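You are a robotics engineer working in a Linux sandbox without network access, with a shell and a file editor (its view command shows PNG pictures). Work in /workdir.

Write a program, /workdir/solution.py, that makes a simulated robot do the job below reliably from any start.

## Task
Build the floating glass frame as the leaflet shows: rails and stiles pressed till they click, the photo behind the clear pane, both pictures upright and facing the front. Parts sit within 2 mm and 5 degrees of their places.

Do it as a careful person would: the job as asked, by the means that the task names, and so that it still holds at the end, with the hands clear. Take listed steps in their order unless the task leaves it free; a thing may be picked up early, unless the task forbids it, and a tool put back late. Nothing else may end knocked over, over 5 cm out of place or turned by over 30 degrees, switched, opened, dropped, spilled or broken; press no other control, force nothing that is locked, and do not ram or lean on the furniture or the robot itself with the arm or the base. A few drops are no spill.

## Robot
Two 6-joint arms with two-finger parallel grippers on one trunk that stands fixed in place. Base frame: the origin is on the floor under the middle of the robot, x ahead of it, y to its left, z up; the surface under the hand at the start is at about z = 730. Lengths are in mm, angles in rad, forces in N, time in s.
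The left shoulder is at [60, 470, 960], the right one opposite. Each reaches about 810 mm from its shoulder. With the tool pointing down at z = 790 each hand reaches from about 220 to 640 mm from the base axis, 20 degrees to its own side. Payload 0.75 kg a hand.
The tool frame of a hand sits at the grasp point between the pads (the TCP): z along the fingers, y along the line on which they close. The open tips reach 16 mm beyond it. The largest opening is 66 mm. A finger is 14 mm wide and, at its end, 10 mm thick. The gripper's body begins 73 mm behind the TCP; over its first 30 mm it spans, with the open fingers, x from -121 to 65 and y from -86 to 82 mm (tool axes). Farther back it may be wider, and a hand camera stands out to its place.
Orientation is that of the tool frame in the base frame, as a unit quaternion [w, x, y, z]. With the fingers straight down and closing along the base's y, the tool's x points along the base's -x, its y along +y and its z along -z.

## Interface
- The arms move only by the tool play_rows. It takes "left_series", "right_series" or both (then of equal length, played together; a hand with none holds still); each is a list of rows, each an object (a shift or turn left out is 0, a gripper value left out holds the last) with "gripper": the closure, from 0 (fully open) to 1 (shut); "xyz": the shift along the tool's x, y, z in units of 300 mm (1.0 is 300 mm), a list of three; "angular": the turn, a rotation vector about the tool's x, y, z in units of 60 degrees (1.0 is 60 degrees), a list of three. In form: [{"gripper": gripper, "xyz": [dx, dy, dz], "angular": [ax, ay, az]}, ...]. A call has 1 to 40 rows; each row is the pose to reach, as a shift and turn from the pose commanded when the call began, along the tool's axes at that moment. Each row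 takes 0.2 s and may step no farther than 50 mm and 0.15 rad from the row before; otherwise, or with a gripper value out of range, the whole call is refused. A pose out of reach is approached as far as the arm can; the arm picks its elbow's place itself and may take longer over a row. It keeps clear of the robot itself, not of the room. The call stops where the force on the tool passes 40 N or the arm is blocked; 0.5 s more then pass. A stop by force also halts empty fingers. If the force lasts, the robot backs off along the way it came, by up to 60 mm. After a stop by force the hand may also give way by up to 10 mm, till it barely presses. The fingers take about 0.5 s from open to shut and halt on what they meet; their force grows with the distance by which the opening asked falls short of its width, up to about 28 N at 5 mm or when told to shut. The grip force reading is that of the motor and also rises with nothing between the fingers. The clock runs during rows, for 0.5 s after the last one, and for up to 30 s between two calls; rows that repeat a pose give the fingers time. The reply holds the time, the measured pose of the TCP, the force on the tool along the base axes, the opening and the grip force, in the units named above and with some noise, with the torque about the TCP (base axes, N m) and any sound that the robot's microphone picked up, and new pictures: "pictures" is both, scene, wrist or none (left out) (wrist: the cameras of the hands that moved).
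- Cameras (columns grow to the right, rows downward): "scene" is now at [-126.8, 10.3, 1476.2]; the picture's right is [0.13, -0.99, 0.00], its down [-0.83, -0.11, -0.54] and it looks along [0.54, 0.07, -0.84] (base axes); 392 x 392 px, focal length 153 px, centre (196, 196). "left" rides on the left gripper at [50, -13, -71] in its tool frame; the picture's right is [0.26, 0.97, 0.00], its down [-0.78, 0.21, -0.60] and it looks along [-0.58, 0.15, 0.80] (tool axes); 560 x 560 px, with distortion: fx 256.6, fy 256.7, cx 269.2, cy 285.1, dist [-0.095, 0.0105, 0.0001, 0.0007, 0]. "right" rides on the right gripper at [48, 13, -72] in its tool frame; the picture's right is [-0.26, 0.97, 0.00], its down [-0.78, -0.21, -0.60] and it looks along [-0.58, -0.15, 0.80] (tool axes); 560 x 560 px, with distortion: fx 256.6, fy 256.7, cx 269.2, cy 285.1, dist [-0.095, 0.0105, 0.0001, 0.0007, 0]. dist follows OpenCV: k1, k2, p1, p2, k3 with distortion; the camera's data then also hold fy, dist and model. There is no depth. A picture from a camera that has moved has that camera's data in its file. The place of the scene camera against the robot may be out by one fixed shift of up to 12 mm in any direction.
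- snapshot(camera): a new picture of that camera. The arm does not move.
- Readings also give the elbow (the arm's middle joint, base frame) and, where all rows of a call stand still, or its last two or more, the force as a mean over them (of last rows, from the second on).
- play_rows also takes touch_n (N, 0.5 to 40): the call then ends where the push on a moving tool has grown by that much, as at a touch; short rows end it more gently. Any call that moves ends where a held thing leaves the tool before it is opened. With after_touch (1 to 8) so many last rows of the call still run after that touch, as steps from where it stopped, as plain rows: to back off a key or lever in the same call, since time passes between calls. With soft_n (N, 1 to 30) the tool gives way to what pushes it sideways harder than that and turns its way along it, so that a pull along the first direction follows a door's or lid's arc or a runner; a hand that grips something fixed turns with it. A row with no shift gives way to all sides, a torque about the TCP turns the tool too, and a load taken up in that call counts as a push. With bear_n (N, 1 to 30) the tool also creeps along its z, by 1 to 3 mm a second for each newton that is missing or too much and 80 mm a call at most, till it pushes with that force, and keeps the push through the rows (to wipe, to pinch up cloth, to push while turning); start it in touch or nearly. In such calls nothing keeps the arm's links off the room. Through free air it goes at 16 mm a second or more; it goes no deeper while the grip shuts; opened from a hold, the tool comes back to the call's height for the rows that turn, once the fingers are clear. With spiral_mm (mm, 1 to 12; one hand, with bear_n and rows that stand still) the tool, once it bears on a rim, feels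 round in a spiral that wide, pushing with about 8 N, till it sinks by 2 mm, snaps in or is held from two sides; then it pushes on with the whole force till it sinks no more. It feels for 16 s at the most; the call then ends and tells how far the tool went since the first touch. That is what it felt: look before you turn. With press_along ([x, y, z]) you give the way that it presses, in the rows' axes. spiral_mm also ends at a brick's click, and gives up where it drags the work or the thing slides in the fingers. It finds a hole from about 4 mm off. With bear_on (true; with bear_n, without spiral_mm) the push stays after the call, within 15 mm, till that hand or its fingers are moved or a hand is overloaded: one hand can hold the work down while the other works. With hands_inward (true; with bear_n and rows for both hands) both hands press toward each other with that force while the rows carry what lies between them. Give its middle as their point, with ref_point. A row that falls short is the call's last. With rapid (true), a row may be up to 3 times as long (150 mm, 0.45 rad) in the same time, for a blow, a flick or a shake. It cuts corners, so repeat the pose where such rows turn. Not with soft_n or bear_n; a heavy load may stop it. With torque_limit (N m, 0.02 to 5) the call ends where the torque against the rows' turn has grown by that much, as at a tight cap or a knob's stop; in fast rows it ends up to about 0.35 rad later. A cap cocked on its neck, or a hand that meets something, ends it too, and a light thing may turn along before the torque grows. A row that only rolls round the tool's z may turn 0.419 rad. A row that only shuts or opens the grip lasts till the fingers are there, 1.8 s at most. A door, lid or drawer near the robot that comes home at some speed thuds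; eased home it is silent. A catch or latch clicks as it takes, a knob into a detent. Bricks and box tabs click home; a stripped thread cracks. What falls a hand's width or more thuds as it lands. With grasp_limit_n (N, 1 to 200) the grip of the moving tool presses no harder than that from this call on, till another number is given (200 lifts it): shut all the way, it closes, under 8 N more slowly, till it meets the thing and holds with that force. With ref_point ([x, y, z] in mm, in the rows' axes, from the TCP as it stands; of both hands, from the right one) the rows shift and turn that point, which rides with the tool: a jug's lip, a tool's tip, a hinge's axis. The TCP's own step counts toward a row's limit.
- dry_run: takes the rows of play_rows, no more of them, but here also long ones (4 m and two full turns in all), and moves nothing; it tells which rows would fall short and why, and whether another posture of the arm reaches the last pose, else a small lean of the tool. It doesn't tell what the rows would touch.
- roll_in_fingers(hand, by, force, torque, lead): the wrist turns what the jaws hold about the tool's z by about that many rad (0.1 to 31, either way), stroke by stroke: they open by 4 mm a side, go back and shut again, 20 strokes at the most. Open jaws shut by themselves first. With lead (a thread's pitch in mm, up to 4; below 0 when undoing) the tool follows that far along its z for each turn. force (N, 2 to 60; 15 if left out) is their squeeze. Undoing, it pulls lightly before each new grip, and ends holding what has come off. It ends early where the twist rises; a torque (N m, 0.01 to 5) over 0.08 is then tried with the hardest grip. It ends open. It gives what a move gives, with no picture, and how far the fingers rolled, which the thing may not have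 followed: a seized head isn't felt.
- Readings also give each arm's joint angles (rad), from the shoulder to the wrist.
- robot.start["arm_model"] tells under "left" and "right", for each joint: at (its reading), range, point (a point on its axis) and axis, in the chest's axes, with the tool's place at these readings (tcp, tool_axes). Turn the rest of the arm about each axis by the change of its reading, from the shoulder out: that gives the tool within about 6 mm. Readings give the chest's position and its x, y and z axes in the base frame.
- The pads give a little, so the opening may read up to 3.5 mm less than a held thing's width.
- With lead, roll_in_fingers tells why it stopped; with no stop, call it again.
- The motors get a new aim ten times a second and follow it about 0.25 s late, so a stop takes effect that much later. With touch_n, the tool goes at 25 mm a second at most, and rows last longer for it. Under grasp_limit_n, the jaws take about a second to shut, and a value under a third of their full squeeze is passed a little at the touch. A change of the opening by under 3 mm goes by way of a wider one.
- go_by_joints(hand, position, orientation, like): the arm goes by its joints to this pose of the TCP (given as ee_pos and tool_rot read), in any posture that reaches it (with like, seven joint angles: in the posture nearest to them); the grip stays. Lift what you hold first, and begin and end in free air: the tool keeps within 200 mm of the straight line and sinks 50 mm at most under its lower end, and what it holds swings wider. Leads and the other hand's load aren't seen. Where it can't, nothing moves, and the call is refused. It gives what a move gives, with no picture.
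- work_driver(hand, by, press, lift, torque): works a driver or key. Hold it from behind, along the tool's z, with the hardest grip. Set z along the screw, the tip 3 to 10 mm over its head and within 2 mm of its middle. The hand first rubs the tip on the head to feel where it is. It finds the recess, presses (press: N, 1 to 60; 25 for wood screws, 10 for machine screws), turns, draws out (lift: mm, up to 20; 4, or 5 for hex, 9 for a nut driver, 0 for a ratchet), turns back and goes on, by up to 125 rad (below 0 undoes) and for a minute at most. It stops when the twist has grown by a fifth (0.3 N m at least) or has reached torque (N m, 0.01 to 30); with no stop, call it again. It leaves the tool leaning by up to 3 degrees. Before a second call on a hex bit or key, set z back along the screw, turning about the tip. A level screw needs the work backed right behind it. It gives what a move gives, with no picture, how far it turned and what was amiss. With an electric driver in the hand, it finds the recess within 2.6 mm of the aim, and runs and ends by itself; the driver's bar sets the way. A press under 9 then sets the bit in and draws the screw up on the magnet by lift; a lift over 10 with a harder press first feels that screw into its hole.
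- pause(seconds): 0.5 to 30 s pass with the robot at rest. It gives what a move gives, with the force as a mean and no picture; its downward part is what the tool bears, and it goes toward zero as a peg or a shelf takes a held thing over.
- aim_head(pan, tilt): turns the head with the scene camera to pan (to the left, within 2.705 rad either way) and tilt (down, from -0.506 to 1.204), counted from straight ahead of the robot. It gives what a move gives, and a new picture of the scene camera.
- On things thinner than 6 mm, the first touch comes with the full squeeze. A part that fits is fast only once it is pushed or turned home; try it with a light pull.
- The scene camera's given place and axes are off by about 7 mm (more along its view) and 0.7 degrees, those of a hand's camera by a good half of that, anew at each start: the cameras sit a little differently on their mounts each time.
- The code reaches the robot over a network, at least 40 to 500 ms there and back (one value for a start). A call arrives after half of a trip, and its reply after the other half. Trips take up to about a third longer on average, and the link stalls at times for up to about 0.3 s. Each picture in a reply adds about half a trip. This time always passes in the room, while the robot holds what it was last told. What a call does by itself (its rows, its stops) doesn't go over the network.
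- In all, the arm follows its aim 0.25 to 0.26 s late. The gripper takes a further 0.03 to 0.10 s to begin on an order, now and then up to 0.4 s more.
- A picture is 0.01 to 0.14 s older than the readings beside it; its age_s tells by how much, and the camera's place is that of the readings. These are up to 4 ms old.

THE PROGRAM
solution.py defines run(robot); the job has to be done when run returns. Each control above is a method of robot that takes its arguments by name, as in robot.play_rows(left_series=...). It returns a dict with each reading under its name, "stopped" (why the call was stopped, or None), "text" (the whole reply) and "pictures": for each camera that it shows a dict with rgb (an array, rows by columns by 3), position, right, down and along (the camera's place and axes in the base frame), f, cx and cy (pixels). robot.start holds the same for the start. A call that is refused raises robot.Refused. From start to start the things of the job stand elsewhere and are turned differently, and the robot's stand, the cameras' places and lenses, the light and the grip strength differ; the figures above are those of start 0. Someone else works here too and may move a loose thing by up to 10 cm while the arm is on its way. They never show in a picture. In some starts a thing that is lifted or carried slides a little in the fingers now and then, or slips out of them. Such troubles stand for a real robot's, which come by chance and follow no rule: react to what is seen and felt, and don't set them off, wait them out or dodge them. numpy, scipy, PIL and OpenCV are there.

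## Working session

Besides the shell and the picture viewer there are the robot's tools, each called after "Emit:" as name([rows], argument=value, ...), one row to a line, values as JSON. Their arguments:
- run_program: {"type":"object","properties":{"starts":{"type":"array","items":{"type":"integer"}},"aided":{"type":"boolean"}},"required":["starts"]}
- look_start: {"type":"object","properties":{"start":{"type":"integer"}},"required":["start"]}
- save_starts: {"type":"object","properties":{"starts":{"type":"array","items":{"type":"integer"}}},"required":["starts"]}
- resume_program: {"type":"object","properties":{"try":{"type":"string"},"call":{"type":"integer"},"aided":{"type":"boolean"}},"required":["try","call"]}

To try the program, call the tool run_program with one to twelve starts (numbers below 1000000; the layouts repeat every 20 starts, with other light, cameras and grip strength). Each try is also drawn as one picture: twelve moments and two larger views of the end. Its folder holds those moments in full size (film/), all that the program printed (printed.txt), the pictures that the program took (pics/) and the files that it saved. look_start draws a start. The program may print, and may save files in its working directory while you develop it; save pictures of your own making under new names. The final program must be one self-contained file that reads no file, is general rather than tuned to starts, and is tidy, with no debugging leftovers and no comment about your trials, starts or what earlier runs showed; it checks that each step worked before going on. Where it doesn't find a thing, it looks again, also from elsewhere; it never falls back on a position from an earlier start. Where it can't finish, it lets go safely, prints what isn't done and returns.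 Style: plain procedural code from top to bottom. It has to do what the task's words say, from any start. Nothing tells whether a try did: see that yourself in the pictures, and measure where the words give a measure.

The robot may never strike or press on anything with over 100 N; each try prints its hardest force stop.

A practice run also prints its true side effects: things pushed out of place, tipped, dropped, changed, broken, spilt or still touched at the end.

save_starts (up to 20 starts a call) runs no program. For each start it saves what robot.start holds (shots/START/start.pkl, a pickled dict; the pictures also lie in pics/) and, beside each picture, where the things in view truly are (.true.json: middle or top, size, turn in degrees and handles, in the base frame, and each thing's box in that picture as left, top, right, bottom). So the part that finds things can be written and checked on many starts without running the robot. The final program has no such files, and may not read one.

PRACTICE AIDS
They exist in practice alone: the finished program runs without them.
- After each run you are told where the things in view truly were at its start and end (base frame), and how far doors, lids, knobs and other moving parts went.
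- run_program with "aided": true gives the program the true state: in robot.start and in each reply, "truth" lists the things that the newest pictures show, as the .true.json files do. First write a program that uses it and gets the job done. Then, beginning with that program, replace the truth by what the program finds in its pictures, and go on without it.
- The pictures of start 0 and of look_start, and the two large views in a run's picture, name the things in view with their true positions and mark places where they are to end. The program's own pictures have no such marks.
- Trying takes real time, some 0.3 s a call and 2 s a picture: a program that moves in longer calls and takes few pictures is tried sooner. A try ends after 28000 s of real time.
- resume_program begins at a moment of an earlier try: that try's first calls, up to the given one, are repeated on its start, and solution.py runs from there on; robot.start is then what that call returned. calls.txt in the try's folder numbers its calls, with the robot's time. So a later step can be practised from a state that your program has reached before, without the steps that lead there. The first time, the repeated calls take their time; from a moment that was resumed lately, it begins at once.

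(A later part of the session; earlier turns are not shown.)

```bash
cd /workdir && cat dev/dbg2.py dev/t9.py; cat lg lr; cat dev/st1.py; cat dev/fake.py; ls dev
```

```text
# ======== DEBUG HARNESS (not part of the solution)
import sys, pickle, time, io, os, traceback
np.set_printoptions(precision=2, suppress=True, linewidth=220)
DBG = {'n': 0, 'rgb': {}, 't0': time.time(), 't': 0, 'off': False}
def tw(T):
    d = twist(T); return np.r_[d[:3], np.degrees(d[3:])].round(2)
def sd(n):
    d = np.sqrt(np.diag(n['cov'])); return np.r_[d[:3], np.degrees(d[3:])].round(2)
LOGF = None
def P(*a):
    global LOGF
    if LOGF is None: LOGF = sys.stdout if DBG['off'] else open('log.txt', 'w')
    print('[%d %.0fs]' % (DBG['n'], DBG['t']), *a, file=LOGF, flush=True)
_make_view = make_view
def make_view(picture, camera_node):
    v = _make_view(picture, camera_node); v['call'] = DBG['n']
    DBG['rgb'][id(v['image'])] = (v['image'], cv2.imencode('.png', picture['rgb'])[1])
    for k in list(DBG['rgb'])[:-8]:
        if not any(a.get('view', {}).get('image') is DBG['rgb'][k][0] for a in ARM.values()): del DBG['rgb'][k]
    return v
class _Pk(pickle.Pickler):
    def persistent_id(self, o):
        if isinstance(o, dict) and 'tangents' in o:
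            for k, s in SHAPES.items():
                if s is o: return ('s', k)
        if isinstance(o, np.ndarray) and id(o) in DBG['rgb']: return ('i', DBG['rgb'][id(o)][1].tobytes())
class _Up(pickle.Unpickler):
    def persistent_load(self, p):
        if p[0] == 's': return SHAPES[p[1]]
        b = np.frombuffer(p[1], np.uint8); im = cv2.GaussianBlur(cv2.imdecode(b, 1).astype(np.float32), (0, 0), .5) + 12
        DBG['rgb'][id(im)] = (im, b); return im
def dump(tag, **extra):
    if DBG['off']: return
    with open('%s_%03d.pkl' % (tag, DBG['n']), 'wb') as f:
        _Pk(f).dump({'ARM': ARM, 'THING': THING, 'n': DBG['n'], 'JOB': {k: v for k, v in ROBOT.items() if k != 'robot'}, **extra})
def load(path):
    DBG['rgb'].clear()
    d = _Up(open(path, 'rb')).load()
    ARM.clear(); ARM.update(d['ARM']); THING.clear(); THING.update(d['THING']); ROBOT.update(d['JOB']); DBG['n'] = d['n']
    return d
_call = call
def call(control, **a):
    if DBG['t'] > DBG.get('cap', 1e9): raise Cap()
    r = _call(control, **a); DBG['n'] += 1; DBG['t'] = r.get('t', DBG['t']); DBG['key'] = keyof(r)
    if control == 'snapshot' and 'heard' in r['text']: P('SNAPSHOT', r['text'])
    if control != 'snapshot':
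        hs = [h for h in HANDS if h + '_series' in a] or [a.get('hand', 'left')]; h = hs[0]
        extra = [l for l in r['text'].split('\n') if not l.startswith(('left_', 'right_', 'chest', 'head', 't:')) and 'joints allow' not in l]
        P('   ', h[0], len(a.get(h + '_series', [])), [k for k in a if 'series' not in k] or '', 'at', tool(h)[:3, 3], 'F', r[h + '_contact_force'], 'op', r[h + '_opening'], r['stopped'] or '', extra or '', {k: r[k] for k in r if 'sound' in k} or '')
    return r
_play = play
def play(hand, postures, *a, **k):
    r = _play(hand, postures, *a, **k); G = frames(ARM[hand]['geometry'], postures[-1])[-1]
    P('        miss', tool(hand)[:3, 3] - G[:3, 3], np.degrees(twist(tool(hand) @ inv(G))[3:]), 'dq', np.degrees(ARM[hand]['q'] - postures[-1]), 'side', ARM[hand]['side'].astype(int))
    return r
_interpret = interpret
def interpret(views, wanted=(), **k):
    hands = [h for h in HANDS if any(v is ARM[h]['view'] for v in views)]
    dump('look', hands=hands, wanted=wanted, k=k)
    T0 = {h: tool(h) for h in HANDS}; W0 = {n: t['T'] for n, t in THING.items()}; t = time.process_time()
    c = _interpret(views, wanted, **k)
    P('LOOK', hands, wanted, '%.1fs' % (time.process_time() - t), ' '.join('%s %d/%d' % (n[:6], *v[:2]) + ('(%d/%d)' % (*v[3:],) if n in wanted else '') for n, v in c.items() if v[1]))
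    for h in hands: P('      innov', h[0], tw(inv(T0[h]) @ tool(h)), 'sd', sd(ARM[h]['tool']))
    for n, th in THING.items():
        m = apart(W0[n], th['T'])
        if n in wanted or m[0] > 1 or m[1] > 1: P('      ', n, 'moved', tw(inv(W0[n]) @ th['T']), 'at', tw(inv(where(THING['plinth'])) @ where(th)), 'sd', sd(th))
    dump('seen', hands=hands)
    return c
def checkpoint(label):
    if DBG['off']: return
    dump('state'); open('states.txt','a').write('%d %s %s\n' % (DBG['n'], DBG.get('key'), label)); P('CHECKPOINT', label)
def keyof(r):
    return '%.1f' % r['t'] if 'left_ee_pos' in r else '/'.join('%.0f' % x for x in list(r['pictures'].values())[0]['position'])
def resume(robot):
    if robot.start.get('t', 1) < .5: return None
    best = None
    for l in open('/workdir/resume.txt').read().splitlines():
        r, n = l.split()[:2]; n = int(n)
        f = [f for f in ('/workdir/runs/%s/%s_%03d.pkl' % (r, k, n) for k in ('state', 'seen')) if os.path.exists(f)][0]
        load(f); s = robot.start
        if 'left_ee_pos' in s: d = sum(np.linalg.norm(frames(nominal(h), ARM[h]['read'])[-1][:3, 3] - s[h + '_ee_pos']) for h in HANDS)
        else: d = sum(np.linalg.norm((frames(nominal(h), ARM[h]['read'])[-1] @ ARM[h]['mount as read'])[:3, 3] - p['position']) for h, p in s['pictures'].items())
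        if best is None or d < best[0]: best = d, f
    load(best[1]); ROBOT['robot'] = robot; P('RESUMED', best); print('RESUMED', best)
    return best[1]
def rel(name):
    T = inv(where(THING['plinth']) @ PLACES[name]) @ where(THING[name])
    return tw(T @ turn(Z, 180) if T[0, 0] < 0 else T)
_plan = plan
def plan(name):
    t = time.process_time(); r = _plan(name)
    P('PLAN', name, r[0], 'cost %.1f' % r[1][0], 'pad', (r[1][1] @ PAD)[:3, 3], 'dir', r[1][1][:3, 2], 'camx', r[1][1][:3, 0], 'stop', None if r[2] is None else tw(inv(where(THING['plinth'])) @ r[2]), '%.1fs' % (time.process_time() - t))
    return r
_law = look_at_work
def look_at_work(name, *a, **k):
    _law(name, *a, **k); o = foot_offsets(name) if 'goal' in THING[name] else np.zeros((4, 3))
    T = inv(seat(name)) @ inv(where(THING['plinth'])) @ where(THING[name]); R = seat(name)[:3, :3]
    P('REL', name, 'low', o[0].round(1), 'z', o[1:, 2].round(1), 'rot', (R @ tw(T)[3:]).round(1), 'seat', (seat(name) - THING[name]['goal'])[:3, 3].round(1), 'plinth', where(THING['plinth'])[:2, 3].round(1))
class Cap(BaseException): pass
def guarded(f):
    def run(robot):
        try: f(robot)
        except (Exception, Cap): P(traceback.format_exc()); print(traceback.format_exc()[-300:])
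        P('END real %.0f s, cpu %.0f s' % (time.time() - DBG['t0'], time.process_time()))
    return run
def traced(f):
    def g(hand, name, *a):
        P('BEGIN', f.__name__, name, *a[:1]); r = f(hand, name, *a); P('RESULT', f.__name__, name, r); return r
    return g
enter, push_home, let_go, carry_over = map(traced, (enter, push_home, let_go, carry_over))
_fit_in = fit_in
def fit_in(hand, name):
    checkpoint('held '+name); return _fit_in(hand, name)
_install = install
def install(name):
    DBG['cap'] = DBG['t'] + DBG.get('allow', 420)
    if THING[name]['parent'] is not THING['plinth']: _install(name)
    P('DONE', name, rel(name), 'clicks', ROBOT['clicks']); checkpoint('in ' + name); DBG['cap'] = 1e9
_print = print
def print(*a, **k):
    _print(*a, **k)
    if 'file' not in k and not DBG['off']: P('PRINT', *a)
_gb = get_bearings
def get_bearings(robot):
    if resume(robot) is None:
        _gb(robot); checkpoint('found')
run = guarded(run)
#!/bin/bash
# lg RUN from to [pattern-to-drop]
awk -v a=$2 -v b=$3 '/^\[[0-9]+ /{n=substr($1,2)+0} n>=a&&n<=b' runs/$1/log.txt | sed 's/  */ /g; s/\[ /[/g; s/ \]/]/g' | grep -v -E "${4:-XXXX}" | cut -c1-${W:-230}
#!/bin/bash
# lr RUN from to : compact view
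./lg $1 $2 $3 'miss \[|innov|moved|LOOK' | sed -E 's/ sd \[[^]]*\]//; s/ op [0-9.]+//; s/ [0-9]+s\]/]/; s/REL [a-z]+ [a-z]+/  R/; s/ at \[[^]]*\]//; s/plinth \[([-0-9.]+) ([-0-9.]+) [-0-9.]+\]/p \1 \2/' | awk '/^\[[0-9]+\] [lr] /{printf "%s", $0; next} {sub(/^\[[0-9]+\] +R/," R"); print}' | cut -c1-${W:-260}
# entry statistics: st1.py RUNGLOB PART
import re,sys,glob
for r in sorted(glob.glob('runs/'+sys.argv[1])):
    on=False; L=[l.rstrip() for l in open(r+'/log.txt')]; out=''; last=''; pressed=False; k=0
    for l in L:
        l=re.sub(r'\s+',' ',l).replace('[ ','[')
        if 'PLAN' in l and sys.argv[2] in l and 'stop None' in l: print(r[-7:],' '.join(l.split()[2:])[5:].split('stop')[0])
        if 'BEGIN enter' in l and sys.argv[2] in l: on=True; out='  '+l.split()[0][1:]+' '+l[l.rindex('['):]; pressed=False; k=0
        if not on: continue
        m=re.search(r'\] ([lr]) (\d+) at .*F \[(.*?)\] op \S+ ?(.*)',l)
        if m and int(m[2])>=15:
            if not pressed: out+=' %dx %s'%(k,last)
            pressed=True; out+=' |F%.0f'%float(m[3].split(',')[2])+(' '+m[4][9:-2] if m[4] else '')
        m=re.search(r'REL .* low (\[.*?\]) z \[(.*?)\]',l)
        if m:
            last=m[1]; k+=1
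            if pressed: out+=' '+last+m[2].split()[-1]
        if 'RESULT enter' in l or 'PRINT' in l: print(out,l.split()[-1]); on=False
# the whole program on an ideal robot without pictures: fake.py LAYOUT[:x,y] ...
exec(open('dev/c4.py').read())
import io
class Fake:
    class Refused(Exception): pass
    def __init__(s): s.cmd={h:frames(nominal(h),ARM[h]['command'])[-1] for h in HANDS}; s.op={h:66 for h in HANDS}; s.t=0
    def play_rows(s,**a):
        (k,rows),=a.items(); h=k[:-7]; assert 1<=len(rows)<=40; last=np.eye(4); s.t+=.2*len(rows)+1.2; text=''
        for r in rows:
            if 'gripper' in r: s.op[h]=DBG['w'] if r['gripper']==1 else 66*(1-r['gripper']); continue
            T=from_twist(np.r_[np.array(r['xyz'])*300,np.array(r['angular'])*np.pi/3]); mm,dg=apart(last,T); last=T
            assert mm<=50 and dg<=8.59,(mm,dg)
        s.cmd[h]=s.cmd[h]@last; T=DBG.pop('to',None)
        T=frames(nominal(h),ARM[h]['read'])[-1] if T is None else T
        x,y,z,w=Rotation.from_matrix(T[:3,:3]).as_quat()
        return {'t':s.t,'text':DBG.pop('text',''),'stopped':None,h+'_ee_pos':T[:3,3],h+'_tool_rot':[w,x,y,z],h+'_opening':s.op[h],h+'_contact_force':[0,0,0]}
_p2,_b2,_pk2,_s2=play,bear,pick,send
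def send(h,c):
    if 'goal' in DBG: DBG['to']=DBG.pop('goal')
    r=_s2(h,c); return r
def play(h,ps,touching=False):
    c=frames(nominal(h),ps[-1])[-1]; DBG['goal']=c; _p2(h,ps); take_reading(h,c)
def bear(h,steps,*a):
    DBG['goal']=steps[-1][0]
    if steps[-1][1][2]<-9.5: DBG['text']='heard: snap'
    _b2(h,steps,*a)
def pick(name,h,g,stop): DBG['w']=g[2]-.5; _pk2(name,h,g,stop)
def snapshots(h): return []
def keyof(r): return ''
def interpret(v,wanted=()): return {n:np.full(5,100) for n in THING}
def get_bearings(r): ROBOT.update(robot=r,clicks=0)
def P(*a):
    if a[0] in ('PLAN','DONE') or a[:2]==('RESULT','carry_over'): _print('  ',*[x for x in (a if a[0]!='PLAN' else a[:6]+a[6:8]+a[10:])])
if '-q' in sys.argv:
    def P(*a):
        if a[0]=='PLAN': _print('  %s %s %s %s%s'%(a[1][:6],a[2][0],a[3][5:],a[5].round().astype(int)[1:],'' if a[11] is None else ' ->'),end='')
    def print(*a):
        if 'its place.' not in a[0]: _print(*a)
for a in sys.argv[1:]:
    if a[0]=='-': continue
    s,_,p=a.partition(':'); setup(int(s),eval(p) if p else None); _print('\nlayout',a,where(THING['plinth'])[:2,3])
    for h in HANDS:
        ARM[h]["command"] = ARM[h]["read"] + lead(h, ARM[h]["read"], np.zeros(6)); calibrate_camera(h,DBG['st']['pictures'][h])
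    DBG['t']=0; run(Fake()); _print(' t',round(DBG['t']))
a1.py
a2.py
a3.py
a4.py
a5.py
a6.py
a7.py
b1.py
b2.py
c1.py
c10.py
c11.py
c2.py
c3.py
c4.py
c5.py
c6.py
c7.py
c8.py
c9.py
d1.py
d2.py
d3.py
dbg.py
dbg2.py
dims.py
e1.py
e2.py
e3.py
e4.py
e5.py
e6.py
ed.py
fake.py
fing.py
geo.py
kin.py
lib0.py
models.py
mounts.pkl
off.py
plot.py
shapes.py
sheet.py
show.py
st1.py
t1.py
t10.py
t11.py
t12.py
t2.py
t3.py
t4.py
t5.py
t6.py
t7.py
t8.py
t9.py
vis.py
```

```bash
cd /workdir && ls runs | tail -12; for s in 21 26 28 30 34; do echo == $s; grep -E "PRINT|DONE|PLAN" runs/021_start$s/log.txt | sed 's/  */ /g' | cut -c1-190; done
```

```text
020_start28
020_start30
020_start31
020_start34
021_start21
021_start23
021_start24
021_start26
021_start28
021_start30
021_start31
021_start34
== 21
[5 25s] PLAN bottom rail left cost 5.3 pad [ 0. -55. 17.] dir [ 0. 0.5 -0.87] camx [-0. 0.87 0.5 ] stop [-129.64 -39.85 -20. 0. -0. 179.38] 11.1s
[25 81s] PLAN bottom rail right cost 0.6 pad [ 0. 0. 17.] dir [ 0. -0.37 -0.93] camx [-0. 0.93 -0.37] stop None 1.7s
[35 105s] PRINT the grip on the bottom rail does not suit its place; trying again
[45 118s] PLAN bottom rail right cost 0.8 pad [ 0. 0. 17.] dir [ 0. -0.5 -0.87] camx [-0. 0.87 -0.5 ] stop None 1.5s
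[180 273s] PRINT the bottom rail does not go into its seat; trying again
[191 292s] PLAN bottom rail right cost 0.6 pad [ 0. 0. 17.] dir [ 0. -0.37 -0.93] camx [-0. 0.93 -0.37] stop None 1.4s
[221 342s] DONE bottom rail [-0.01 0.22 -0.06 -0.22 0.5 -0.01] clicks 1
[221 342s] PRINT The bottom rail is in its place.
[221 342s] PLAN first stile right cost 1.2 pad [ 0. 0. 24.] dir [-1. 0. 0.] camx [-0. 0. -1.] stop [-192.74 -56.3 -6.13 -78.94 -62.58 -78.91] 3.1s
[242 388s] PLAN first stile left cost 0.4 pad [ 0. 0. 34.] dir [-0.91 0. -0.42] camx [ 0.42 -0. -0.91] stop None 1.4s
[326 490s] DONE first stile [-0.45 0.22 0.16 -0.19 0.06 -0.33] clicks 2
[326 490s] PRINT The first stile is in its place.
[326 490s] PLAN second stile right cost 0.4 pad [ 0. 0. 34.] dir [-0.91 0. -0.42] camx [ 0.42 -0. -0.91] stop None 2.0s
[408 611s] DONE second stile [ 0.18 -0.21 0.28 -0.04 -0.16 -0.71] clicks 3
[408 611s] PRINT The second stile is in its place.
[408 611s] PLAN photo pane left cost 1.3 pad [ 0. 0. 141.] dir [ 0. -0.74 -0.67] camx [ 0. -0.67 0.74] stop None 1.1s
[539 782s] DONE photo pane [-0.68 -0.38 -0.04 -0.04 -0.99 -0.48] clicks 3
[539 782s] PRINT The photo pane is in its place.
[539 782s] PLAN clear pane left cost 1.3 pad [ 0. 0. 141.] dir [ 0. -0.74 -0.67] camx [ 0. -0.67 0.74] stop None 0.8s
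[700 1003s] PRINT the clear pane does not go into its seat; trying again
[838 1184s] PRINT the clear pane does not go into its seat; trying again
[843 1205s] PRINT olution.py", line 914, in snapshots
== 26
[7 41s] PLAN bottom rail left cost 4.8 pad [ 0. 55. 17.] dir [ 0. -0.14 -0.99] camx [-0. 0.99 -0.14] stop [-103.17 114.25 -20. -0. -0. 174.64] 7.6s
[24 93s] PLAN bottom rail left cost 0.2 pad [ 0. 0. 17.] dir [ 0. -0.14 -0.99] camx [ 0. -0.99 0.14] stop None 2.2s
[72 191s] DONE bottom rail [-0.07 0.03 -0.02 0.08 0.26 0.04] clicks 1
[72 191s] PRINT The bottom rail is in its place.
[72 191s] PLAN first stile right cost 1.8 pad [ 0. 0. 70.] dir [-0.91 0. -0.42] camx [-0.42 -0. 0.91] stop [-126.54 66.38 -6.01 54.79 -77.38 54.8 ] 4.2s
[89 231s] PLAN first stile left cost 0.3 pad [ 0. 0. 24.] dir [-0.91 0. -0.42] camx [ 0.42 -0. -0.91] stop None 0.8s
[161 355s] DONE first stile [-0.09 0.34 0.3 0.08 0.04 0.16] clicks 2
[161 355s] PRINT The first stile is in its place.
[161 355s] PLAN second stile right cost 0.4 pad [ 0. 0. 34.] dir [-0.91 0. -0.42] camx [ 0.42 -0. -0.91] stop None 0.8s
[245 497s] DONE second stile [ 0.25 -0.23 0.36 0.01 -0.09 0.46] clicks 3
[245 497s] PRINT The second stile is in its place.
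[245 497s] PLAN photo pane left cost 0.6 pad [ 0. 0. 134.] dir [ 0. -0.57 -0.82] camx [ 0. -0.82 0.57] stop None 1.2s
[257 527s] PRINT the photo pane has slipped out of the fingers; trying again
[262 538s] PLAN photo pane left cost 0.6 pad [ 0. 0. 134.] dir [ 0. -0.57 -0.82] camx [ 0. -0.82 0.57] stop None 2.1s
[265 545s] PRINT the photo pane is not where it was; trying again
[274 585s] PLAN photo pane left cost 0.6 pad [ 0. 0. 134.] dir [ 0. -0.57 -0.82] camx [ 0. -0.82 0.57] stop None 1.9s
[277 595s] PRINT the photo pane is not where it was; trying again
[282 612s] PLAN photo pane left cost 0.6 pad [ 0. 0. 134.] dir [ 0. -0.57 -0.82] camx [ 0. -0.82 0.57] stop None 1.8s
[285 620s] PRINT the photo pane is not where it was; trying again
[290 637s] PLAN photo pane left cost 0.6 pad [ 0. 0. 134.] dir [ 0. -0.57 -0.82] camx [ 0. -0.82 0.57] stop None 1.4s
[293 645s] PRINT the photo pane is not where it was; trying again
[300 666s] PLAN photo pane left cost 0.6 pad [ 0. 0. 134.] dir [ 0. -0.57 -0.82] camx [ 0. -0.82 0.57] stop None 1.3s
[303 675s] PRINT the photo pane is not where it was; trying again
[308 688s] PRINT Giving up: the photo pane could not be fitted. Not fitted: photo pane, clear pane, top rail, backdrop.
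== 28
[19 116s] PLAN bottom rail left cost 0.0 pad [ 0. 0. 17.] dir [ 0. 0. -1.] camx [-0. -1. -0.] stop None 1.7s
[71 212s] DONE bottom rail [-0. 0.23 -0.03 0.06 0.33 -0.08] clicks 1
[71 212s] PRINT The bottom rail is in its place.
[71 212s] PLAN first stile right cost 1.0 pad [ 0. 0. 50.] dir [-0.91 0. -0.42] camx [-0.42 -0. 0.91] stop [-88.3 -33.73 -6.06 31.23 -86.01 31.23] 2.1s
[88 250s] PLAN first stile left cost 1.0 pad [ 0. 0. 50.] dir [-0.91 0. -0.42] camx [-0.42 -0. 0.91] stop None 1.3s
[97 272s] PRINT the first stile is not between the fingers; trying again
[103 282s] PLAN first stile left cost 1.0 pad [ 0. 0. 50.] dir [-0.91 0. -0.42] camx [-0.42 -0. 0.91] stop None 0.9s
[111 297s] PRINT the first stile is not between the fingers; trying again
[117 307s] PLAN first stile left cost 1.0 pad [ 0. 0. 50.] dir [-0.91 0. -0.42] camx [-0.42 -0. 0.91] stop None 0.7s
[125 322s] PRINT the first stile is not between the fingers; trying again
[131 332s] PLAN first stile left cost 1.0 pad [ 0. 0. 50.] dir [-0.91 0. -0.42] camx [-0.42 -0. 0.91] stop None 0.7s
[139 348s] PRINT the first stile is not between the fingers; trying again
[145 357s] PLAN first stile left cost 1.0 pad [ 0. 0. 50.] dir [-0.91 0. -0.42] camx [-0.42 -0. 0.91] stop None 0.7s
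[153 373s] PRINT the first stile is not between the fingers; trying again
[159 382s] PLAN first stile left cost 1.0 pad [ 0. 0. 50.] dir [-0.91 0. -0.42] camx [-0.42 -0. 0.91] stop None 0.7s
[167 397s] PRINT the first stile is not between the fingers; trying again
[173 406s] PRINT Giving up: the first stile could not be fitted. Not fitted: first stile, second stile, photo pane, clear pane, top rail, backdrop.
== 30
[9 64s] PLAN bottom rail left cost 0.8 pad [ 0. 0. 17.] dir [ 0. 0.5 -0.87] camx [-0. -0.87 -0.5 ] stop None 1.9s
[73 179s] DONE bottom rail [-0.01 -0.73 0.07 -0.18 0.05 -0.03] clicks 1
[73 179s] PRINT The bottom rail is in its place.
[73 179s] PLAN first stile right cost 1.2 pad [ 0. 0. 24.] dir [-1. 0. 0.] camx [-0. 0. -1.] stop [-146.03 -20.41 -6.1 -75.89 -64.76 -75.89] 4.3s
[92 226s] PLAN first stile left cost 0.4 pad [ 0. 0. 34.] dir [-0.91 0. -0.42] camx [ 0.42 -0. -0.91] stop None 1.4s
[130 301s] DONE first stile [ 0.33 0.25 0.99 -0.14 0.02 0.27] clicks 2
[130 301s] PRINT The first stile is in its place.
[130 301s] PLAN second stile right cost 0.3 pad [ 0. 0. 24.] dir [-0.91 0. -0.42] camx [ 0.42 -0. -0.91] stop None 0.9s
[133 309s] PRINT the second stile is not where it was; trying again
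[139 321s] PLAN second stile right cost 1.0 pad [ 0. 0. 50.] dir [-0.91 0. -0.42] camx [ 0.42 -0. -0.91] stop None 0.9s
[248 472s] DONE second stile [-0.16 -0.1 0.52 0.15 0.1 -0.29] clicks 3
[248 472s] PRINT The second stile is in its place.
[248 472s] PLAN photo pane left cost 1.3 pad [ 0. 0. 141.] dir [ 0. -0.74 -0.67] camx [ 0. -0.67 0.74] stop None 1.9s
[307 576s] DONE photo pane [ 1.05 -0.71 -0.02 -0.06 -1.95 0.14] clicks 3
[307 576s] PRINT The photo pane is in its place.
[307 576s] PLAN clear pane left cost 1.3 pad [ 0. 0. 141.] dir [ 0. -0.74 -0.67] camx [-0. 0.67 -0.74] stop None 1.6s
[397 708s] PRINT the clear pane does not go into its seat; trying again
[468 801s] DONE clear pane [ 0.31 0.43 0.18 -0.3 0.03 -0.49] clicks 3
[468 801s] PRINT The clear pane is in its place.
[468 801s] PLAN top rail right cost 0.8 pad [ 0. 0. 10.] dir [ 0. 0.5 -0.87] camx [-0. -0.87 -0.5 ] stop None 4.5s
[585 985s] PRINT the top rail does not go into its seat; trying again
[595 1005s] PLAN top rail right cost 0.0 pad [ 0. 0. 10.] dir [ 0. -0. -1.] camx [ 0. -1. 0.] stop [-167.17 -166.57 -19.19 -0.03 0.01 27.25] 6.1s
[613 1044s] PLAN top rail right cost 0.8 pad [ 0. 0. 10.] dir [ 0. 0.5 -0.87] camx [-0. 0.87 0.5 ] stop None 1.9s
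[672 1140s] DONE top rail [ 0.08 0.02 1.31 0.13 -0.08 -0. ] clicks 4
[672 1140s] PRINT The top rail is in its place.
[672 1140s] PLAN backdrop right cost 2.6 pad [ 0. -45. 203.] dir [ 0. 0.74 -0.67] camx [-0. -0.67 -0.74] stop None 1.6s
[674 1148s] PRINT the right arm was stopped: stopped in row 8 (right hand): the arm was blocked; the commanded pose is now the measured one; trying again
[676 1150s] PLAN backdrop right cost 2.6 pad [ 0. -45. 203.] dir [ 0. 0.74 -0.67] camx [-0. -0.67 -0.74] stop None 0.8s
[678 1154s] PRINT the right arm was stopped: stopped in row 8 (right hand): the held thing left the tool; the commanded pose is now the measured one; trying again
[680 1157s] PLAN backdrop right cost 2.6 pad [ 0. -45. 203.] dir [ 0. 0.74 -0.67] camx [-0. -0.67 -0.74] stop None 1.0s
[696 1201s] PRINT the plinth is not where it was; trying again
[701 1227s] PRINT the grip on the backdrop does not suit its place; trying again
[703 1242s] PRINT the grip on the backdrop does not suit its place; trying again
[705 1244s] PRINT the grip on the backdrop does not suit its place; trying again
[707 1247s] PRINT Giving up: the backdrop could not be fitted. Not fitted: backdrop.
== 34
[7 42s] PLAN bottom rail left cost 4.0 pad [ 0. -42. 17.] dir [ 0. 0.37 -0.93] camx [-0. 0.93 0.37] stop [-113.93 0. -20. -0. -0. -174.13] 7.5s
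[27 98s] PLAN bottom rail right cost 0.2 pad [ 0. 0. 17.] dir [ 0. -0.14 -0.99] camx [ 0. -0.99 0.14] stop None 1.8s
[48 148s] PRINT the plinth is not where it was; trying again
[62 201s] PRINT the plinth is not where it was; trying again
[107 308s] DONE bottom rail [-0.05 -0.22 0.05 -0.08 0.13 0.01] clicks 1
[107 308s] PRINT The bottom rail is in its place.
[107 308s] PLAN first stile right cost 0.4 pad [ 0. 0. 34.] dir [-0.91 0. -0.42] camx [ 0.42 -0. -0.91] stop None 1.1s
[192 468s] PRINT the first stile does not go into its seat; trying again
[203 496s] PLAN first stile right cost 0.4 pad [ 0. 0. 34.] dir [-0.91 0. -0.42] camx [ 0.42 -0. -0.91] stop None 0.9s
[281 651s] PRINT the first stile does not go into its seat; trying again
[292 680s] PLAN first stile right cost 0.4 pad [ 0. 0. 34.] dir [-0.91 0. -0.42] camx [ 0.42 -0. -0.91] stop None 0.9s
[316 730s] PRINT olution.py", line 914, in snapshots
```

```bash
cd /workdir && ./lg 021_start30 664 700 'innov' | cut -c1-260; ls runs/021_start30 | grep -v pkl; ls runs/021_start30/film
```

```text
[664 1129s] LOOK ['left', 'right'] ['top rail'] 1.0s plinth 159/180 board 36/44 photo 254/268 clear 0/30 backdr 33/33 bottom 23/36 first 142/143 top ra 117/121(24/24) second 106/110
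[664 1129s] top rail moved [0.06 0.04 0.23 0.48 -0.32 -0.04] at [-25.63 -0.11 155.22 0.24 -0.13 0.01] sd [0.13 0.12 0.1 0.2 0.45 0.08]
[664 1129s] REL top rail low [0.1 0. 0.5] z [0.6 1.1 1.1] rot [0.2 -0.1 0.2] seat [0.5 -0.2 0.4] plinth [474.9 22.5]
[665 1133s] r 8 at [451.26 16.17 930.26] F [-9.9, -10.2, 1.7] op 26.9 
[667 1133s] LOOK ['left', 'right'] ['top rail'] 1.4s plinth 157/180 board 36/44 photo 296/369 backdr 30/31 bottom 35/46 first 135/138 top ra 117/123(24/24) second 105/109
[667 1133s] plinth moved [1.27 2.06 0. -0. 0. -0.27] at [0. 0. 0. 0. 0. 0.] sd [0.32 0.32 0.06 0.02 0.02 0.1]
[667 1133s] top rail moved [-0.11 -0.09 -0.01 -0.07 0.37 -0.08] at [-25.17 0.07 155.4 0.23 0.41 0.12] sd [0.13 0.12 0.1 0.2 0.45 0.08]
[667 1133s] REL top rail low [0.7 -0.1 0.7] z [0.9 1.2 1.4] rot [0.2 0.4 0.5] seat [0.8 0.3 0.3] plinth [476.2 24.6]
[667 1133s] RESULT push_home top rail True
[667 1133s] BEGIN let_go top rail
[668 1136s] r 3 at [452.4 17.36 929.93] F [-8.8, -10.8, 1.0] op 26.9 
[669 1138s] r 1 at [452.61 17.49 925.33] F [-7.8, -6.8, -0.6] op 44.6 
[670 1140s] r 7 at [453.77 1.4 939.3] F [4.7, 3.9, -0.9] op 44.6 
[670 1140s] miss [0.54 0.77 -16.7] [-0.87 1.08 -0.04] dq [-0.02 1.77 -0.35 0.11 -0.05 0.] side [-1 -1 1 1 1 -1]
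[672 1140s] LOOK ['left', 'right'] ['top rail'] 1.2s plinth 184/229 board 36/42 photo 291/307 backdr 70/70 bottom 37/43 first 135/136 top ra 111/121(27/27) second 78/83
[672 1140s] plinth moved [1.02 1.39 0. 0. -0. 0.08] at [0. 0. 0. 0. 0. 0.] sd [0.32 0.32 0.06 0.02 0.02 0.09]
[672 1140s] top rail moved [0.08 0.02 1.31 0.13 -0.08 -0.] at [-25.92 0.02 155.31 0.13 -0.08 -0.] sd [0.2 0.17 0.18 0.13 0.31 0.12]
[672 1140s] RESULT let_go top rail None
[672 1140s] DONE top rail [0.08 0.02 1.31 0.13 -0.08 -0.] clicks 4
[672 1140s] CHECKPOINT in top rail
[672 1140s] PRINT The top rail is in its place.
[672 1140s] PLAN backdrop right cost 2.6 pad [0. -45. 203.] dir [0. 0.74 -0.67] camx [-0. -0.67 -0.74] stop None 1.6s
[673 1145s] r 1 at [452.51 1.68 940.46] F [-1.6, 0.2, -0.6] op 26.6 
[674 1148s] r 37 at [457.4 -42.93 941.03] F [-4.4, -5.7, -0.6] op 26.7 stopped in row 8 (right hand): the arm was blocked; the commanded pose is now the measured one ['stops so far: 1', 'stopped in row 8 (right hand): the arm was 
[674 1148s] PRINT the right arm was stopped: stopped in row 8 (right hand): the arm was blocked; the commanded pose is now the measured one; trying again
[675 1149s] l 3 at [411.04 121.39 1022.76] F [0.8, -0.3, 2.2] op 65.8 ['stops so far: 1'] 
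[676 1150s] r 3 at [457.72 -40.67 940.91] F [-8.0, -9.5, 0.2] op 26.6 ['stops so far: 1'] 
[676 1150s] PLAN backdrop right cost 2.6 pad [0. -45. 203.] dir [0. 0.74 -0.67] camx [-0. -0.67 -0.74] stop None 0.8s
[677 1152s] r 1 at [457.8 -40.68 940.91] F [-7.8, -8.5, -0.6] op 26.6 ['stops so far: 1'] 
[678 1154s] r 35 at [470.88 -66.89 961.55] F [-6.8, -4.0, -2.1] op 22.7 stopped in row 8 (right hand): the held thing left the tool; the commanded pose is now the measured one ['stops so far: 1', 'stopped in row 8 (right hand): th
[678 1154s] PRINT the right arm was stopped: stopped in row 8 (right hand): the held thing left the tool; the commanded pose is now the measured one; trying again
[679 1156s] l 3 at [410.48 121.16 1022.01] F [1.8, -1.0, 1.9] op 65.8 ['stops so far: 1'] 
[680 1157s] r 3 at [471.28 -65.9 960.54] F [-6.9, -4.0, -0.6] op 22.7 ['stops so far: 1'] 
[680 1157s] PLAN backdrop right cost 2.6 pad [0. -45. 203.] dir [0. 0.74 -0.67] camx [-0. -0.67 -0.74] stop None 1.0s
[681 1159s] r 1 at [471.38 -65.8 960.54] F [-6.2, -4.3, -0.5] op 22.7 ['stops so far: 1'] 
[682 1166s] r 29 at [523.61 -330.05 973.05] F [3.7, -0.3, -0.5] op 22.7 ['stops so far: 1'] 
[682 1166s] miss [-1.84 1.8 -6.58] [0.33 0.89 0.1] dq [0.13 0.56 0.58 0.36 -0.09 -0.24] side [-1 -1 1 -1 -1 -1]
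[683 1166s] LOOK ['right'] ['backdrop'] 2.9s plinth 25/67 board 7/36 backdr 84/84(43/43) bottom 5/5 second 45/46
[683 1166s] backdrop moved [-3.21 -0.28 -0.98 -0.53 0.77 3.74] at [55.24 -282.24 -15.64 -0.7 -1.38 4.25] sd [1.4 1.62 0.61 0.15 0.3 0.26]
[684 1171s] r 4 at [531.8 -323.28 972.65] F [-5.2, -0.9, -0.5] op 22.7 ['stops so far: 1'] 
[684 1171s] miss [1.85 -0.97 -0.04] [-0.08 -0.14 -0.5] dq [-0.1 0.03 -0.09 -0. -0.36 0.21] side [1 1 -1 -1 1 1]
[685 1172s] r 6 at [531.13 -303.71 957.11] F [-0.2, -0.6, -0.5] op 22.7 ['stops so far: 1'] 
[685 1172s] miss [2.04 0.24 1.37] [0.12 -0.39 -0.47] dq [-0.01 -0.09 -0.07 0.22 -0.46 0.09] side [1 1 1 1 -1 -1]
[686 1172s] LOOK ['right'] ['backdrop'] 3.8s plinth 31/115 board 17/40 photo 0/26 backdr 28/28(7/7) bottom 11/16 first 37/42 second 37/62
[686 1172s] backdrop moved [-6.81 -0.28 0.68 -0.15 1.92 -1.38] at [48.45 -283.01 -15.12 -0.9 0.52 2.86] sd [1.23 2.92 0.97 0.18 0.36 0.46]
[687 1178s] r 3 at [527.19 -303.53 955.7] F [-2.6, 0.3, -2.1] op 22.7 ['stops so far: 1'] 
[687 1178s] miss [-0.98 0.26 -0.73] [-0.15 0.26 0.09] dq [0.07 0.01 0.07 -0.17 0.1 0.18] side [1 -1 1 -1 1 1]
[688 1179s] r 1 at [527.3 -303.52 955.89] F [1.1, -0.4, 0.5] op 4.5 ['stops so far: 1'] 
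[689 1182s] r 8 at [528.71 -303.11 982.29] F [3.4, -1.1, -2.7] op 4.5 ['stops so far: 1'] 
[689 1182s] miss [1.4 0.41 -8.6] [-0.06 0.73 -0.3] dq [0.04 0.92 0.16 0.07 -0.48 -0.03] side [1 -1 -1 -1 1 1]
[690 1182s] LOOK ['right'] ['backdrop'] 3.0s plinth 21/96 board 12/20 photo 0/68 backdr 32/32(3/3) bottom 19/30 first 54/63 top ra 0/1 second 34/87
[690 1182s] backdrop moved [-1.31 -0.58 2.04 1.18 0.09 0.01] at [47.55 -283.04 13.3 0.19 1.39 2.53] sd [0.42 1.72 0.92 0.51 0.13 0.29]
[690 1182s] CHECKPOINT held backdrop
[690 1182s] BEGIN carry_over backdrop
[691 1189s] r 15 at [516.36 -14.75 997.5] F [-0.4, -0.9, -2.8] op 4.5 ['stops so far: 1'] 
[691 1189s] miss [3.05 4.19 4.07] [0.2 -0.91 -0.93] dq [0.4 0.33 -1.27 -0.85 -0.8 1.17] side [1 1 -1 -1 -1 1]
[692 1201s] l 17 at [487.29 167.86 911.56] F [1.3, -0.7, 0.2] op 65.8 ['stops so far: 1'] 
[692 1201s] miss [1.67 -2.26 1.76] [-0.16 -0.22 -0.1] dq [-0.12 0.2 -0.61 0.05 0.12 -0.11] side [-1 1 1 -1 -1 1]
[694 1201s] LOOK ['left', 'right'] ['backdrop'] 5.8s plinth 26/137 board 32/43 photo 8/45 clear 6/40 backdr 272/314(115/133) bottom 8/32 first 57/124 top ra 23/81 second 1/6
[694 1201s] board moved [-5.86 -6.14 -0.04 0. -0. 0.05] at [-64.61 -33.3 -19.29 -0.07 -0.06 0.47] sd [2.69 4.46 0.32 0.07 0.09 0.56]
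[694 1201s] backdrop moved [-0.51 -3.22 -1.82 -1.03 0.32 -0.36] at [39.71 4.02 28. -0.61 -0. -1.59] sd [0.18 0.75 0.31 0.16 0.06 0.13]
[696 1201s] LOOK ['left', 'right'] ['plinth'] 5.3s plinth 44/172(3/55) board 31/43 photo 2/64 backdr 268/313 bottom 1/17 first 48/134 top ra 11/72 second 0/2
[696 1201s] plinth moved [0. 0. 0. 0. 0. 0.] at [0. 0. 0. 0. 0. 0.] sd [4.19 4.19 0.07 0.02 0.02 1.56]
[696 1201s] board moved [0.45 -1.26 -0.09 -0. -0. 0.12] at [-64.14 -34.56 -19.38 -0.07 -0.06 0.59] sd [1.42 2.71 0.31 0.07 0.08 0.35]
[696 1201s] PRINT the plinth is not where it was; trying again
[697 1215s] l 3 at [481.83 166.01 907.8] F [3.1, -1.8, -0.2] op 65.8 ['stops so far: 1'] 
[698 1217s] r 3 at [513.94 -13.68 998.77] F [1.7, 0.5, -0.4] op 4.5 ['stops so far: 1'] 
[699 1222s] l 20 at [299.95 441.21 1095.05] F [3.3, 0.0, 0.9] op 65.8 ['stops so far: 1'] 
[699 1222s] miss [-0. 4.2 -1.66] [-0.1 -0.17 0.81] dq [1.01 -0.26 0.54 -0.12 -0.46 0.2] side [1 -1 1 1 1 -1]
[700 1227s] r 22 at [310.44 -439.85 1094.16] F [3.7, 1.1, 2.0] op 4.5 ['stops so far: 1'] 
[700 1227s] miss [-0.6 -2.6 -1.84] [1.09 -0.44 0.55] dq [-1.66 -0.58 0.87 1.44 -0.83 -2.1] side [-1 -1 1 -1 1 1]
calls.txt
film
film.png
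log.txt
pics
printed.txt
solution.py
states.txt
00_0s.png
01_77s.png
02_113s.png
03_165s.png
04_235s.png
05_314s.png
06_391s.png
07_544s.png
08_760s.png
09_996s.png
10_1115s.png
11_1275s.png
```

```bash
cd /workdir && ./lg 021_start26 245 280 'innov' | cut -c1-240; cat dev/show.py; cat dev/off.py
```

```text
[245 497s] LOOK ['left', 'right'] ['second stile'] 0.5s plinth 309/360 board 26/45 backdr 413/443 bottom 155/158 first 246/254 second 320/326(48/48) top ra 31/31
[245 497s] second stile moved [-0.25 0.23 0.36 -0.01 0.09 0.46] at [-25.75 -57.23 17.36 0.14 0.01 -179.54] sd [0.18 0.13 0.11 0.07 0.1 0.22]
[245 497s] RESULT let_go second stile None
[245 497s] DONE second stile [0.25 -0.23 0.36 0.01 -0.09 0.46] clicks 3
[245 497s] CHECKPOINT in second stile
[245 497s] PRINT The second stile is in its place.
[245 497s] PLAN photo pane left cost 0.6 pad [0. 0. 134.] dir [0. -0.57 -0.82] camx [0. -0.82 0.57] stop None 1.2s
[246 501s] l 1 at [424.32 182.03 945.94] F [0.0, 0.7, 0.4] op 21.0 
[247 506s] l 20 at [483.66 353.52 910.51] F [-4.1, 0.1, -0.6] op 21.0 
[247 506s] miss [-2.25 -3.44 -1.26] [-0.52 0.38 -0.23] dq [-0.26 0.09 0.36 -0.56 0.1 0.23] side [1 1 -1 1 1 1]
[248 506s] LOOK ['left'] ['photo pane'] 0.5s plinth 101/118 board 22/22 photo 195/280(138/146) clear 47/77 bottom 8/8 first 69/69
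[248 506s] photo pane moved [0.15 -0.7 -0.07 -0. -0.05 0.06] at [-31.06 244.44 -15.57 0.08 -2.12 -0.07] sd [0.31 0.49 0.21 0.09 0.13 0.13]
[249 508s] l 3 at [487.7 351.55 902.55] F [-2.4, -0.3, -0.1] op 21.0 
[249 508s] miss [0.33 0.85 -0.95] [0.13 0.13 -0.14] dq [0.07 0.22 -0.21 0.21 0.16 0.01] side [-1 1 -1 1 -1 1]
[250 510s] l 6 at [489.06 337.37 884.78] F [0.7, 1.6, 0.7] op 21.0 
[250 510s] miss [1.02 0.99 1.76] [-0.21 -0.2 0.39] dq [0.21 -0.19 0.03 -0.27 -0.05 -0.] side [-1 1 1 -1 -1 1]
[251 510s] LOOK ['left'] ['photo pane'] 0.4s plinth 82/99 board 22/22 photo 291/485(152/192) clear 16/16 bottom 10/10 first 57/57
[251 510s] photo pane moved [-0.21 1.04 -0.05 0. 0.04 -0.03] at [-31.67 246.09 -15.63 0.09 -2.08 -0.] sd [0.31 0.44 0.24 0.09 0.12 0.12]
[252 513s] l 3 at [487.37 337.98 883.44] F [-1.8, -0.6, 0.3] op 21.0 
[252 513s] miss [-0.31 0.06 0.47] [0.08 -0.12 -0.25] dq [-0.02 -0.09 0.01 0.12 0.07 0.16] side [1 1 1 1 -1 1]
[253 514s] l 1 at [487.35 338.17 883.32] F [-0.7, 0.3, -0.8] op 2.5 
[254 516s] l 8 at [487.04 338.72 912.3] F [-0.3, -0.6, -4.3] op 2.5 
[254 516s] miss [-0.31 0.55 -6.02] [-0.1 0.57 0.3] dq [0.11 0.67 0.27 -0.27 -0.36 0.17] side [1 -1 -1 1 1 -1]
[255 516s] LOOK ['left'] ['photo pane'] 1.2s plinth 97/115 board 16/16 photo 137/256(98/108) clear 36/44 bottom 10/10 first 85/85
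[255 516s] photo pane moved [-0.23 -3.43 -3.4 -0.62 -0.61 0.53] at [-33.29 241.8 10.74 -0.72 -2.1 0.84] sd [0.19 1.35 1.66 1.01 0.09 0.25]
[255 516s] CHECKPOINT held photo pane
[255 516s] BEGIN carry_over photo pane
[256 524s] r 24 at [300.12 -435.57 1094.64] F [3.7, 1.0, 2.9] op 35.6 
[256 524s] miss [-1.76 -0.26 -2.16] [0.52 0.21 0.22] dq [-0.52 -0.3 0.62 0.68 -0.19 -0.68] side [-1 -1 1 1 1 -1]
[257 527s] l 20 at [503.54 319.81 1051.68] F [0.2, 0.5, 1.5] op 0.0 stopped in row 8 (left hand): the held thing left the tool; the commanded pose is now the measured one ['stopped in row 8 (left hand): the held thing left the too
[257 527s] PRINT the photo pane has slipped out of the fingers; trying again
[258 528s] l 3 at [504.07 319.99 1048.99] F [1.0, -1.1, 2.3] op 0.0 
[259 530s] r 3 at [299.82 -435.57 1094.23] F [0.3, 0.4, 0.3] op 35.6 
[260 531s] l 1 at [503.99 320.28 1047.99] F [-1.3, -0.5, 1.1] op 65.7 
[261 538s] l 6 at [465.03 376.67 1021.67] F [4.9, 0.1, 1.5] op 65.7 
[261 538s] miss [1.49 0.74 -7.42] [-0.32 0.32 -0.04] dq [0.25 0.74 0.56 -0.45 -0.69 0.8] side [1 -1 1 1 -1 1]
[262 538s] LOOK ['left'] ['photo pane'] 0.8s plinth 114/140 board 37/39 photo 76/146(76/132) clear 43/116 bottom 7/7 first 88/91
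[262 538s] photo pane moved [0.34 -0. 0.01 -0. -3.01 -0.04] at [-31.6 244.3 -15.71 0.01 -4.23 -0.28] sd [0.46 2.6 0.3 0.1 0.18 0.25]
[262 538s] PLAN photo pane left cost 0.6 pad [0. 0. 134.] dir [0. -0.57 -0.82] camx [0. -0.82 0.57] stop None 2.1s
[263 542s] l 1 at [464.2 377.35 1021.11] F [0.6, -0.2, -0.2] op 20.7 
[264 545s] l 7 at [479.72 356.85 912.05] F [2.5, 0.7, 1.5] op 20.7 
[264 545s] miss [-0.89 0.42 0.87] [0.05 0.41 0.18] dq [0.03 -0.11 -0.05 0.22 0.33 -0.55] side [1 1 1 -1 -1 1]
[265 545s] LOOK ['left'] ['photo pane'] 4.1s plinth 138/151 board 23/23 photo 34/118(34/118) clear 36/55 bottom 6/7 first 65/66
[265 545s] photo pane moved [0. 0. 0. 0. 0. 0.] at [-31.55 244.7 -15.77 0.01 -4.22 -0.27] sd [0.46 2.6 0.3 0.1 0.18 0.25]
[265 545s] clear pane moved [-0.24 1.06 0.12 -0.1 0.51 -0.07] at [43.95 305.52 -15.84 -0.08 -1.24 -0.18] sd [0.71 1.08 0.93 0.28 0.29 0.47]
[265 545s] PRINT the photo pane is not where it was; trying again
[266 551s] l 3 at [478.83 357.32 911.05] F [-0.4, 1.3, 0.6] op 20.7 
[267 553s] r 3 at [299.62 -435.68 1094.12] F [-0.2, 0.3, 0.5] op 35.6 
[268 554s] l 1 at [479.34 356.42 911.26] F [-1.3, 0.0, 0.3] op 66.2 
[269 561s] l 13 at [444.23 439.96 1036.53] F [-1.5, -0.5, -2.5] op 66.2 
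[269 561s] miss [-0.66 -1.69 -4.59] [-0.11 0.14 -0.08] dq [-0.2 0.08 0.81 -0.16 -0.69 0.26] side [1 -1 -1 1 1 -1]
[270 561s] LOOK ['left'] ['photo pane'] 5.0s plinth 225/241 board 43/65 photo 198/300(38/140) clear 104/317 backdr 59/81 bottom 7/8 first 153/159 second 100/110 top ra 108/108
[270 561s] photo pane moved [0. 0. 0. 0. 0. 0.] at [-31.76 245.23 -15.8 0.01 -1.2 -0.23] sd [0.7 3.16 0.3 0.1 1.66 0.3]
[271 573s] l 7 at [448.23 394.54 1058.97] F [0.9, 1.0, -1.2] op 66.2 
[271 573s] miss [0.58 2. 1.59] [0.12 -0.05 0.15] dq [0.25 0.03 -0.35 0.12 0.3 0.02] side [-1 -1 -1 1 1 -1]
[272 573s] LOOK ['left'] ['photo pane'] 6.1s plinth 200/214 board 55/70 photo 60/140(60/140) clear 151/238 backdr 52/73 bottom 7/7 first 194/196 second 126/134 top ra 68/68
[272 573s] photo pane moved [0. 0. 0. 0. 0. 0.] at [-31.09 245.42 -15.76 0. -1.19 -0.28] sd [0.7 8.6 0.3 0.1 2.23 0.3]
[273 585s] l 6 at [446.84 367.54 1057.6] F [3.4, 0.3, 0.7] op 66.2 
[273 585s] miss [-0.31 -1.43 1.28] [-0. -0.09 -0.05] dq [-0.24 -0.07 -0.15 0.05 0.1 -0.2] side [-1 -1 1 1 -1 1]
[274 585s] LOOK ['left'] ['photo pane'] 1.6s plinth 251/265 board 34/34 photo 82/140(82/140) clear 229/256 bottom 7/7 first 153/155 second 104/104
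[274 585s] photo pane moved [-0.02 0. -0. -0. -0.42 -0.04] at [-31.24 244.87 -15.72 0.01 -1.59 -0.3] sd [0.69 14.55 0.3 0.1 0.35 0.25]
[274 585s] PLAN photo pane left cost 0.6 pad [0. 0. 134.] dir [0. -0.57 -0.82] camx [0. -0.82 0.57] stop None 1.9s
[275 591s] l 1 at [446.5 367.19 1057.67] F [2.8, -1.0, 1.6] op 20.5 
[276 595s] l 14 at [487.93 355.6 910.81] F [-1.7, 0.1, -0.1] op 20.5 
[276 595s] miss [-0.97 -1.29 -0.79] [-0.09 0.24 0.19] dq [-0.14 -0.03 0.25 -0.15 -0.15 -0.22] side [1 1 1 -1 -1 1]
[277 595s] LOOK ['left'] ['photo pane'] 4.8s plinth 136/147 board 22/22 photo 35/124(35/124) clear 51/81 bottom 10/10 first 67/68
[277 595s] photo pane moved [0. 0. 0. 0. 0. 0.] at [-30.59 244.66 -16.08 -0.02 -1.48 -0.36] sd [0.69 14.55 0.3 0.1 0.35 0.25]
[277 595s] clear pane moved [2.07 -2.09 -1.14 0.03 1.99 0.02] at [47.45 303.25 -17.45 -0.08 0.9 -0.26] sd [0.73 0.93 1.09 0.3 0.32 0.38]
[277 595s] PRINT the photo pane is not where it was; trying again
[278 602s] l 3 at [488.06 355.73 911.3] F [-2.3, -0.1, 0.9] op 20.5 
[279 603s] r 3 at [299.22 -435.79 1093.92] F [0.8, -1.0, 0.5] op 35.6 
[280 604s] l 1 at [488.35 355.43 911.61] F [-2.7, -0.7, -0.3] op 65.8 
# show.py RUN n n n : overlays of the fitted state after the looks at these calls
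exec(open('dev/off.py').read()); exec(open('dev/dbg2.py').read()); DBG['off']=True
import glob
run='runs/'+sys.argv[1]; ims=[]
ns=[a for a in sys.argv[2:] if a[0]!='-']
for f in ([f'{run}/seen_{int(a):03d}.pkl' for a in ns] or sorted(glob.glob(run+'/seen_*.pkl'))):
    d=load(f)
    for h in d['hands']: ims.append(overlay(ARM[h]['view'],list(THING.values())+robot_nodes(),1.5 if '-b' in sys.argv else 1,text='%d %s'%(d['n'],h)))
montage(ims,'pics/a.png',2 if '-b' in sys.argv else 3 if len(ims)<10 else 4)
# offline helpers: exec(open('dev/off.py').read())
import sys,pickle,time,json
sys.path.append('/workdir'); import build
exec(build.src)
np.set_printoptions(precision=2,suppress=True,linewidth=220)
def tw(T):
    d=twist(T); return np.r_[d[:3],np.degrees(d[3:])].round(2)
def sd(n):
    d=np.sqrt(np.diag(n['cov'])); return np.r_[d[:3],np.degrees(d[3:])].round(2)
def montage(ims,path,w=3):
    ims=list(ims); w=min(w,len(ims))
    ims=[cv2.resize(i,ims[0].shape[1::-1]) for i in ims]
    while len(ims)%w: ims.append(np.zeros_like(ims[0]))
    cv2.imwrite(path,np.vstack([np.hstack(ims[i:i+w]) for i in range(0,len(ims),w)]))
def overlay(view, things, scale=1.5, gamma=0.75, text=''):
    im=np.clip(view['image']-12,0,255)[...,::-1]
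    im=(255*(im/255)**gamma).astype(np.uint8)
    im=cv2.resize(im,None,fx=scale,fy=scale,interpolation=cv2.INTER_CUBIC)
    e=visible_edges(view,things)
    if len(e['owner']):
        pl,st=edge_candidates(view,e,3)
        ok=agreement(np.zeros(len(pl)),pl,st,.8).max(1)>.2
        for p,o,s in zip(e['pixels'],ok,e['signed']):
            q=((p+.5)*scale-.5)*16
            cv2.circle(im,(int(q[0]),int(q[1])),12,((0,255,0) if s else (255,255,0)) if o else ((0,0,255) if s else (255,0,255)),-1,cv2.LINE_AA,4)
    if view['image'].shape[0]>=560:
        R=where(view['node'])[:3,:3]; k=int(np.round(np.degrees(np.arctan2(R[2,0],-R[2,1]))/90))%4
        im=np.ascontiguousarray(np.rot90(im,k))
    cv2.putText(im,text,(5,18),0,0.55,(0,255,255),1)
    return im
```

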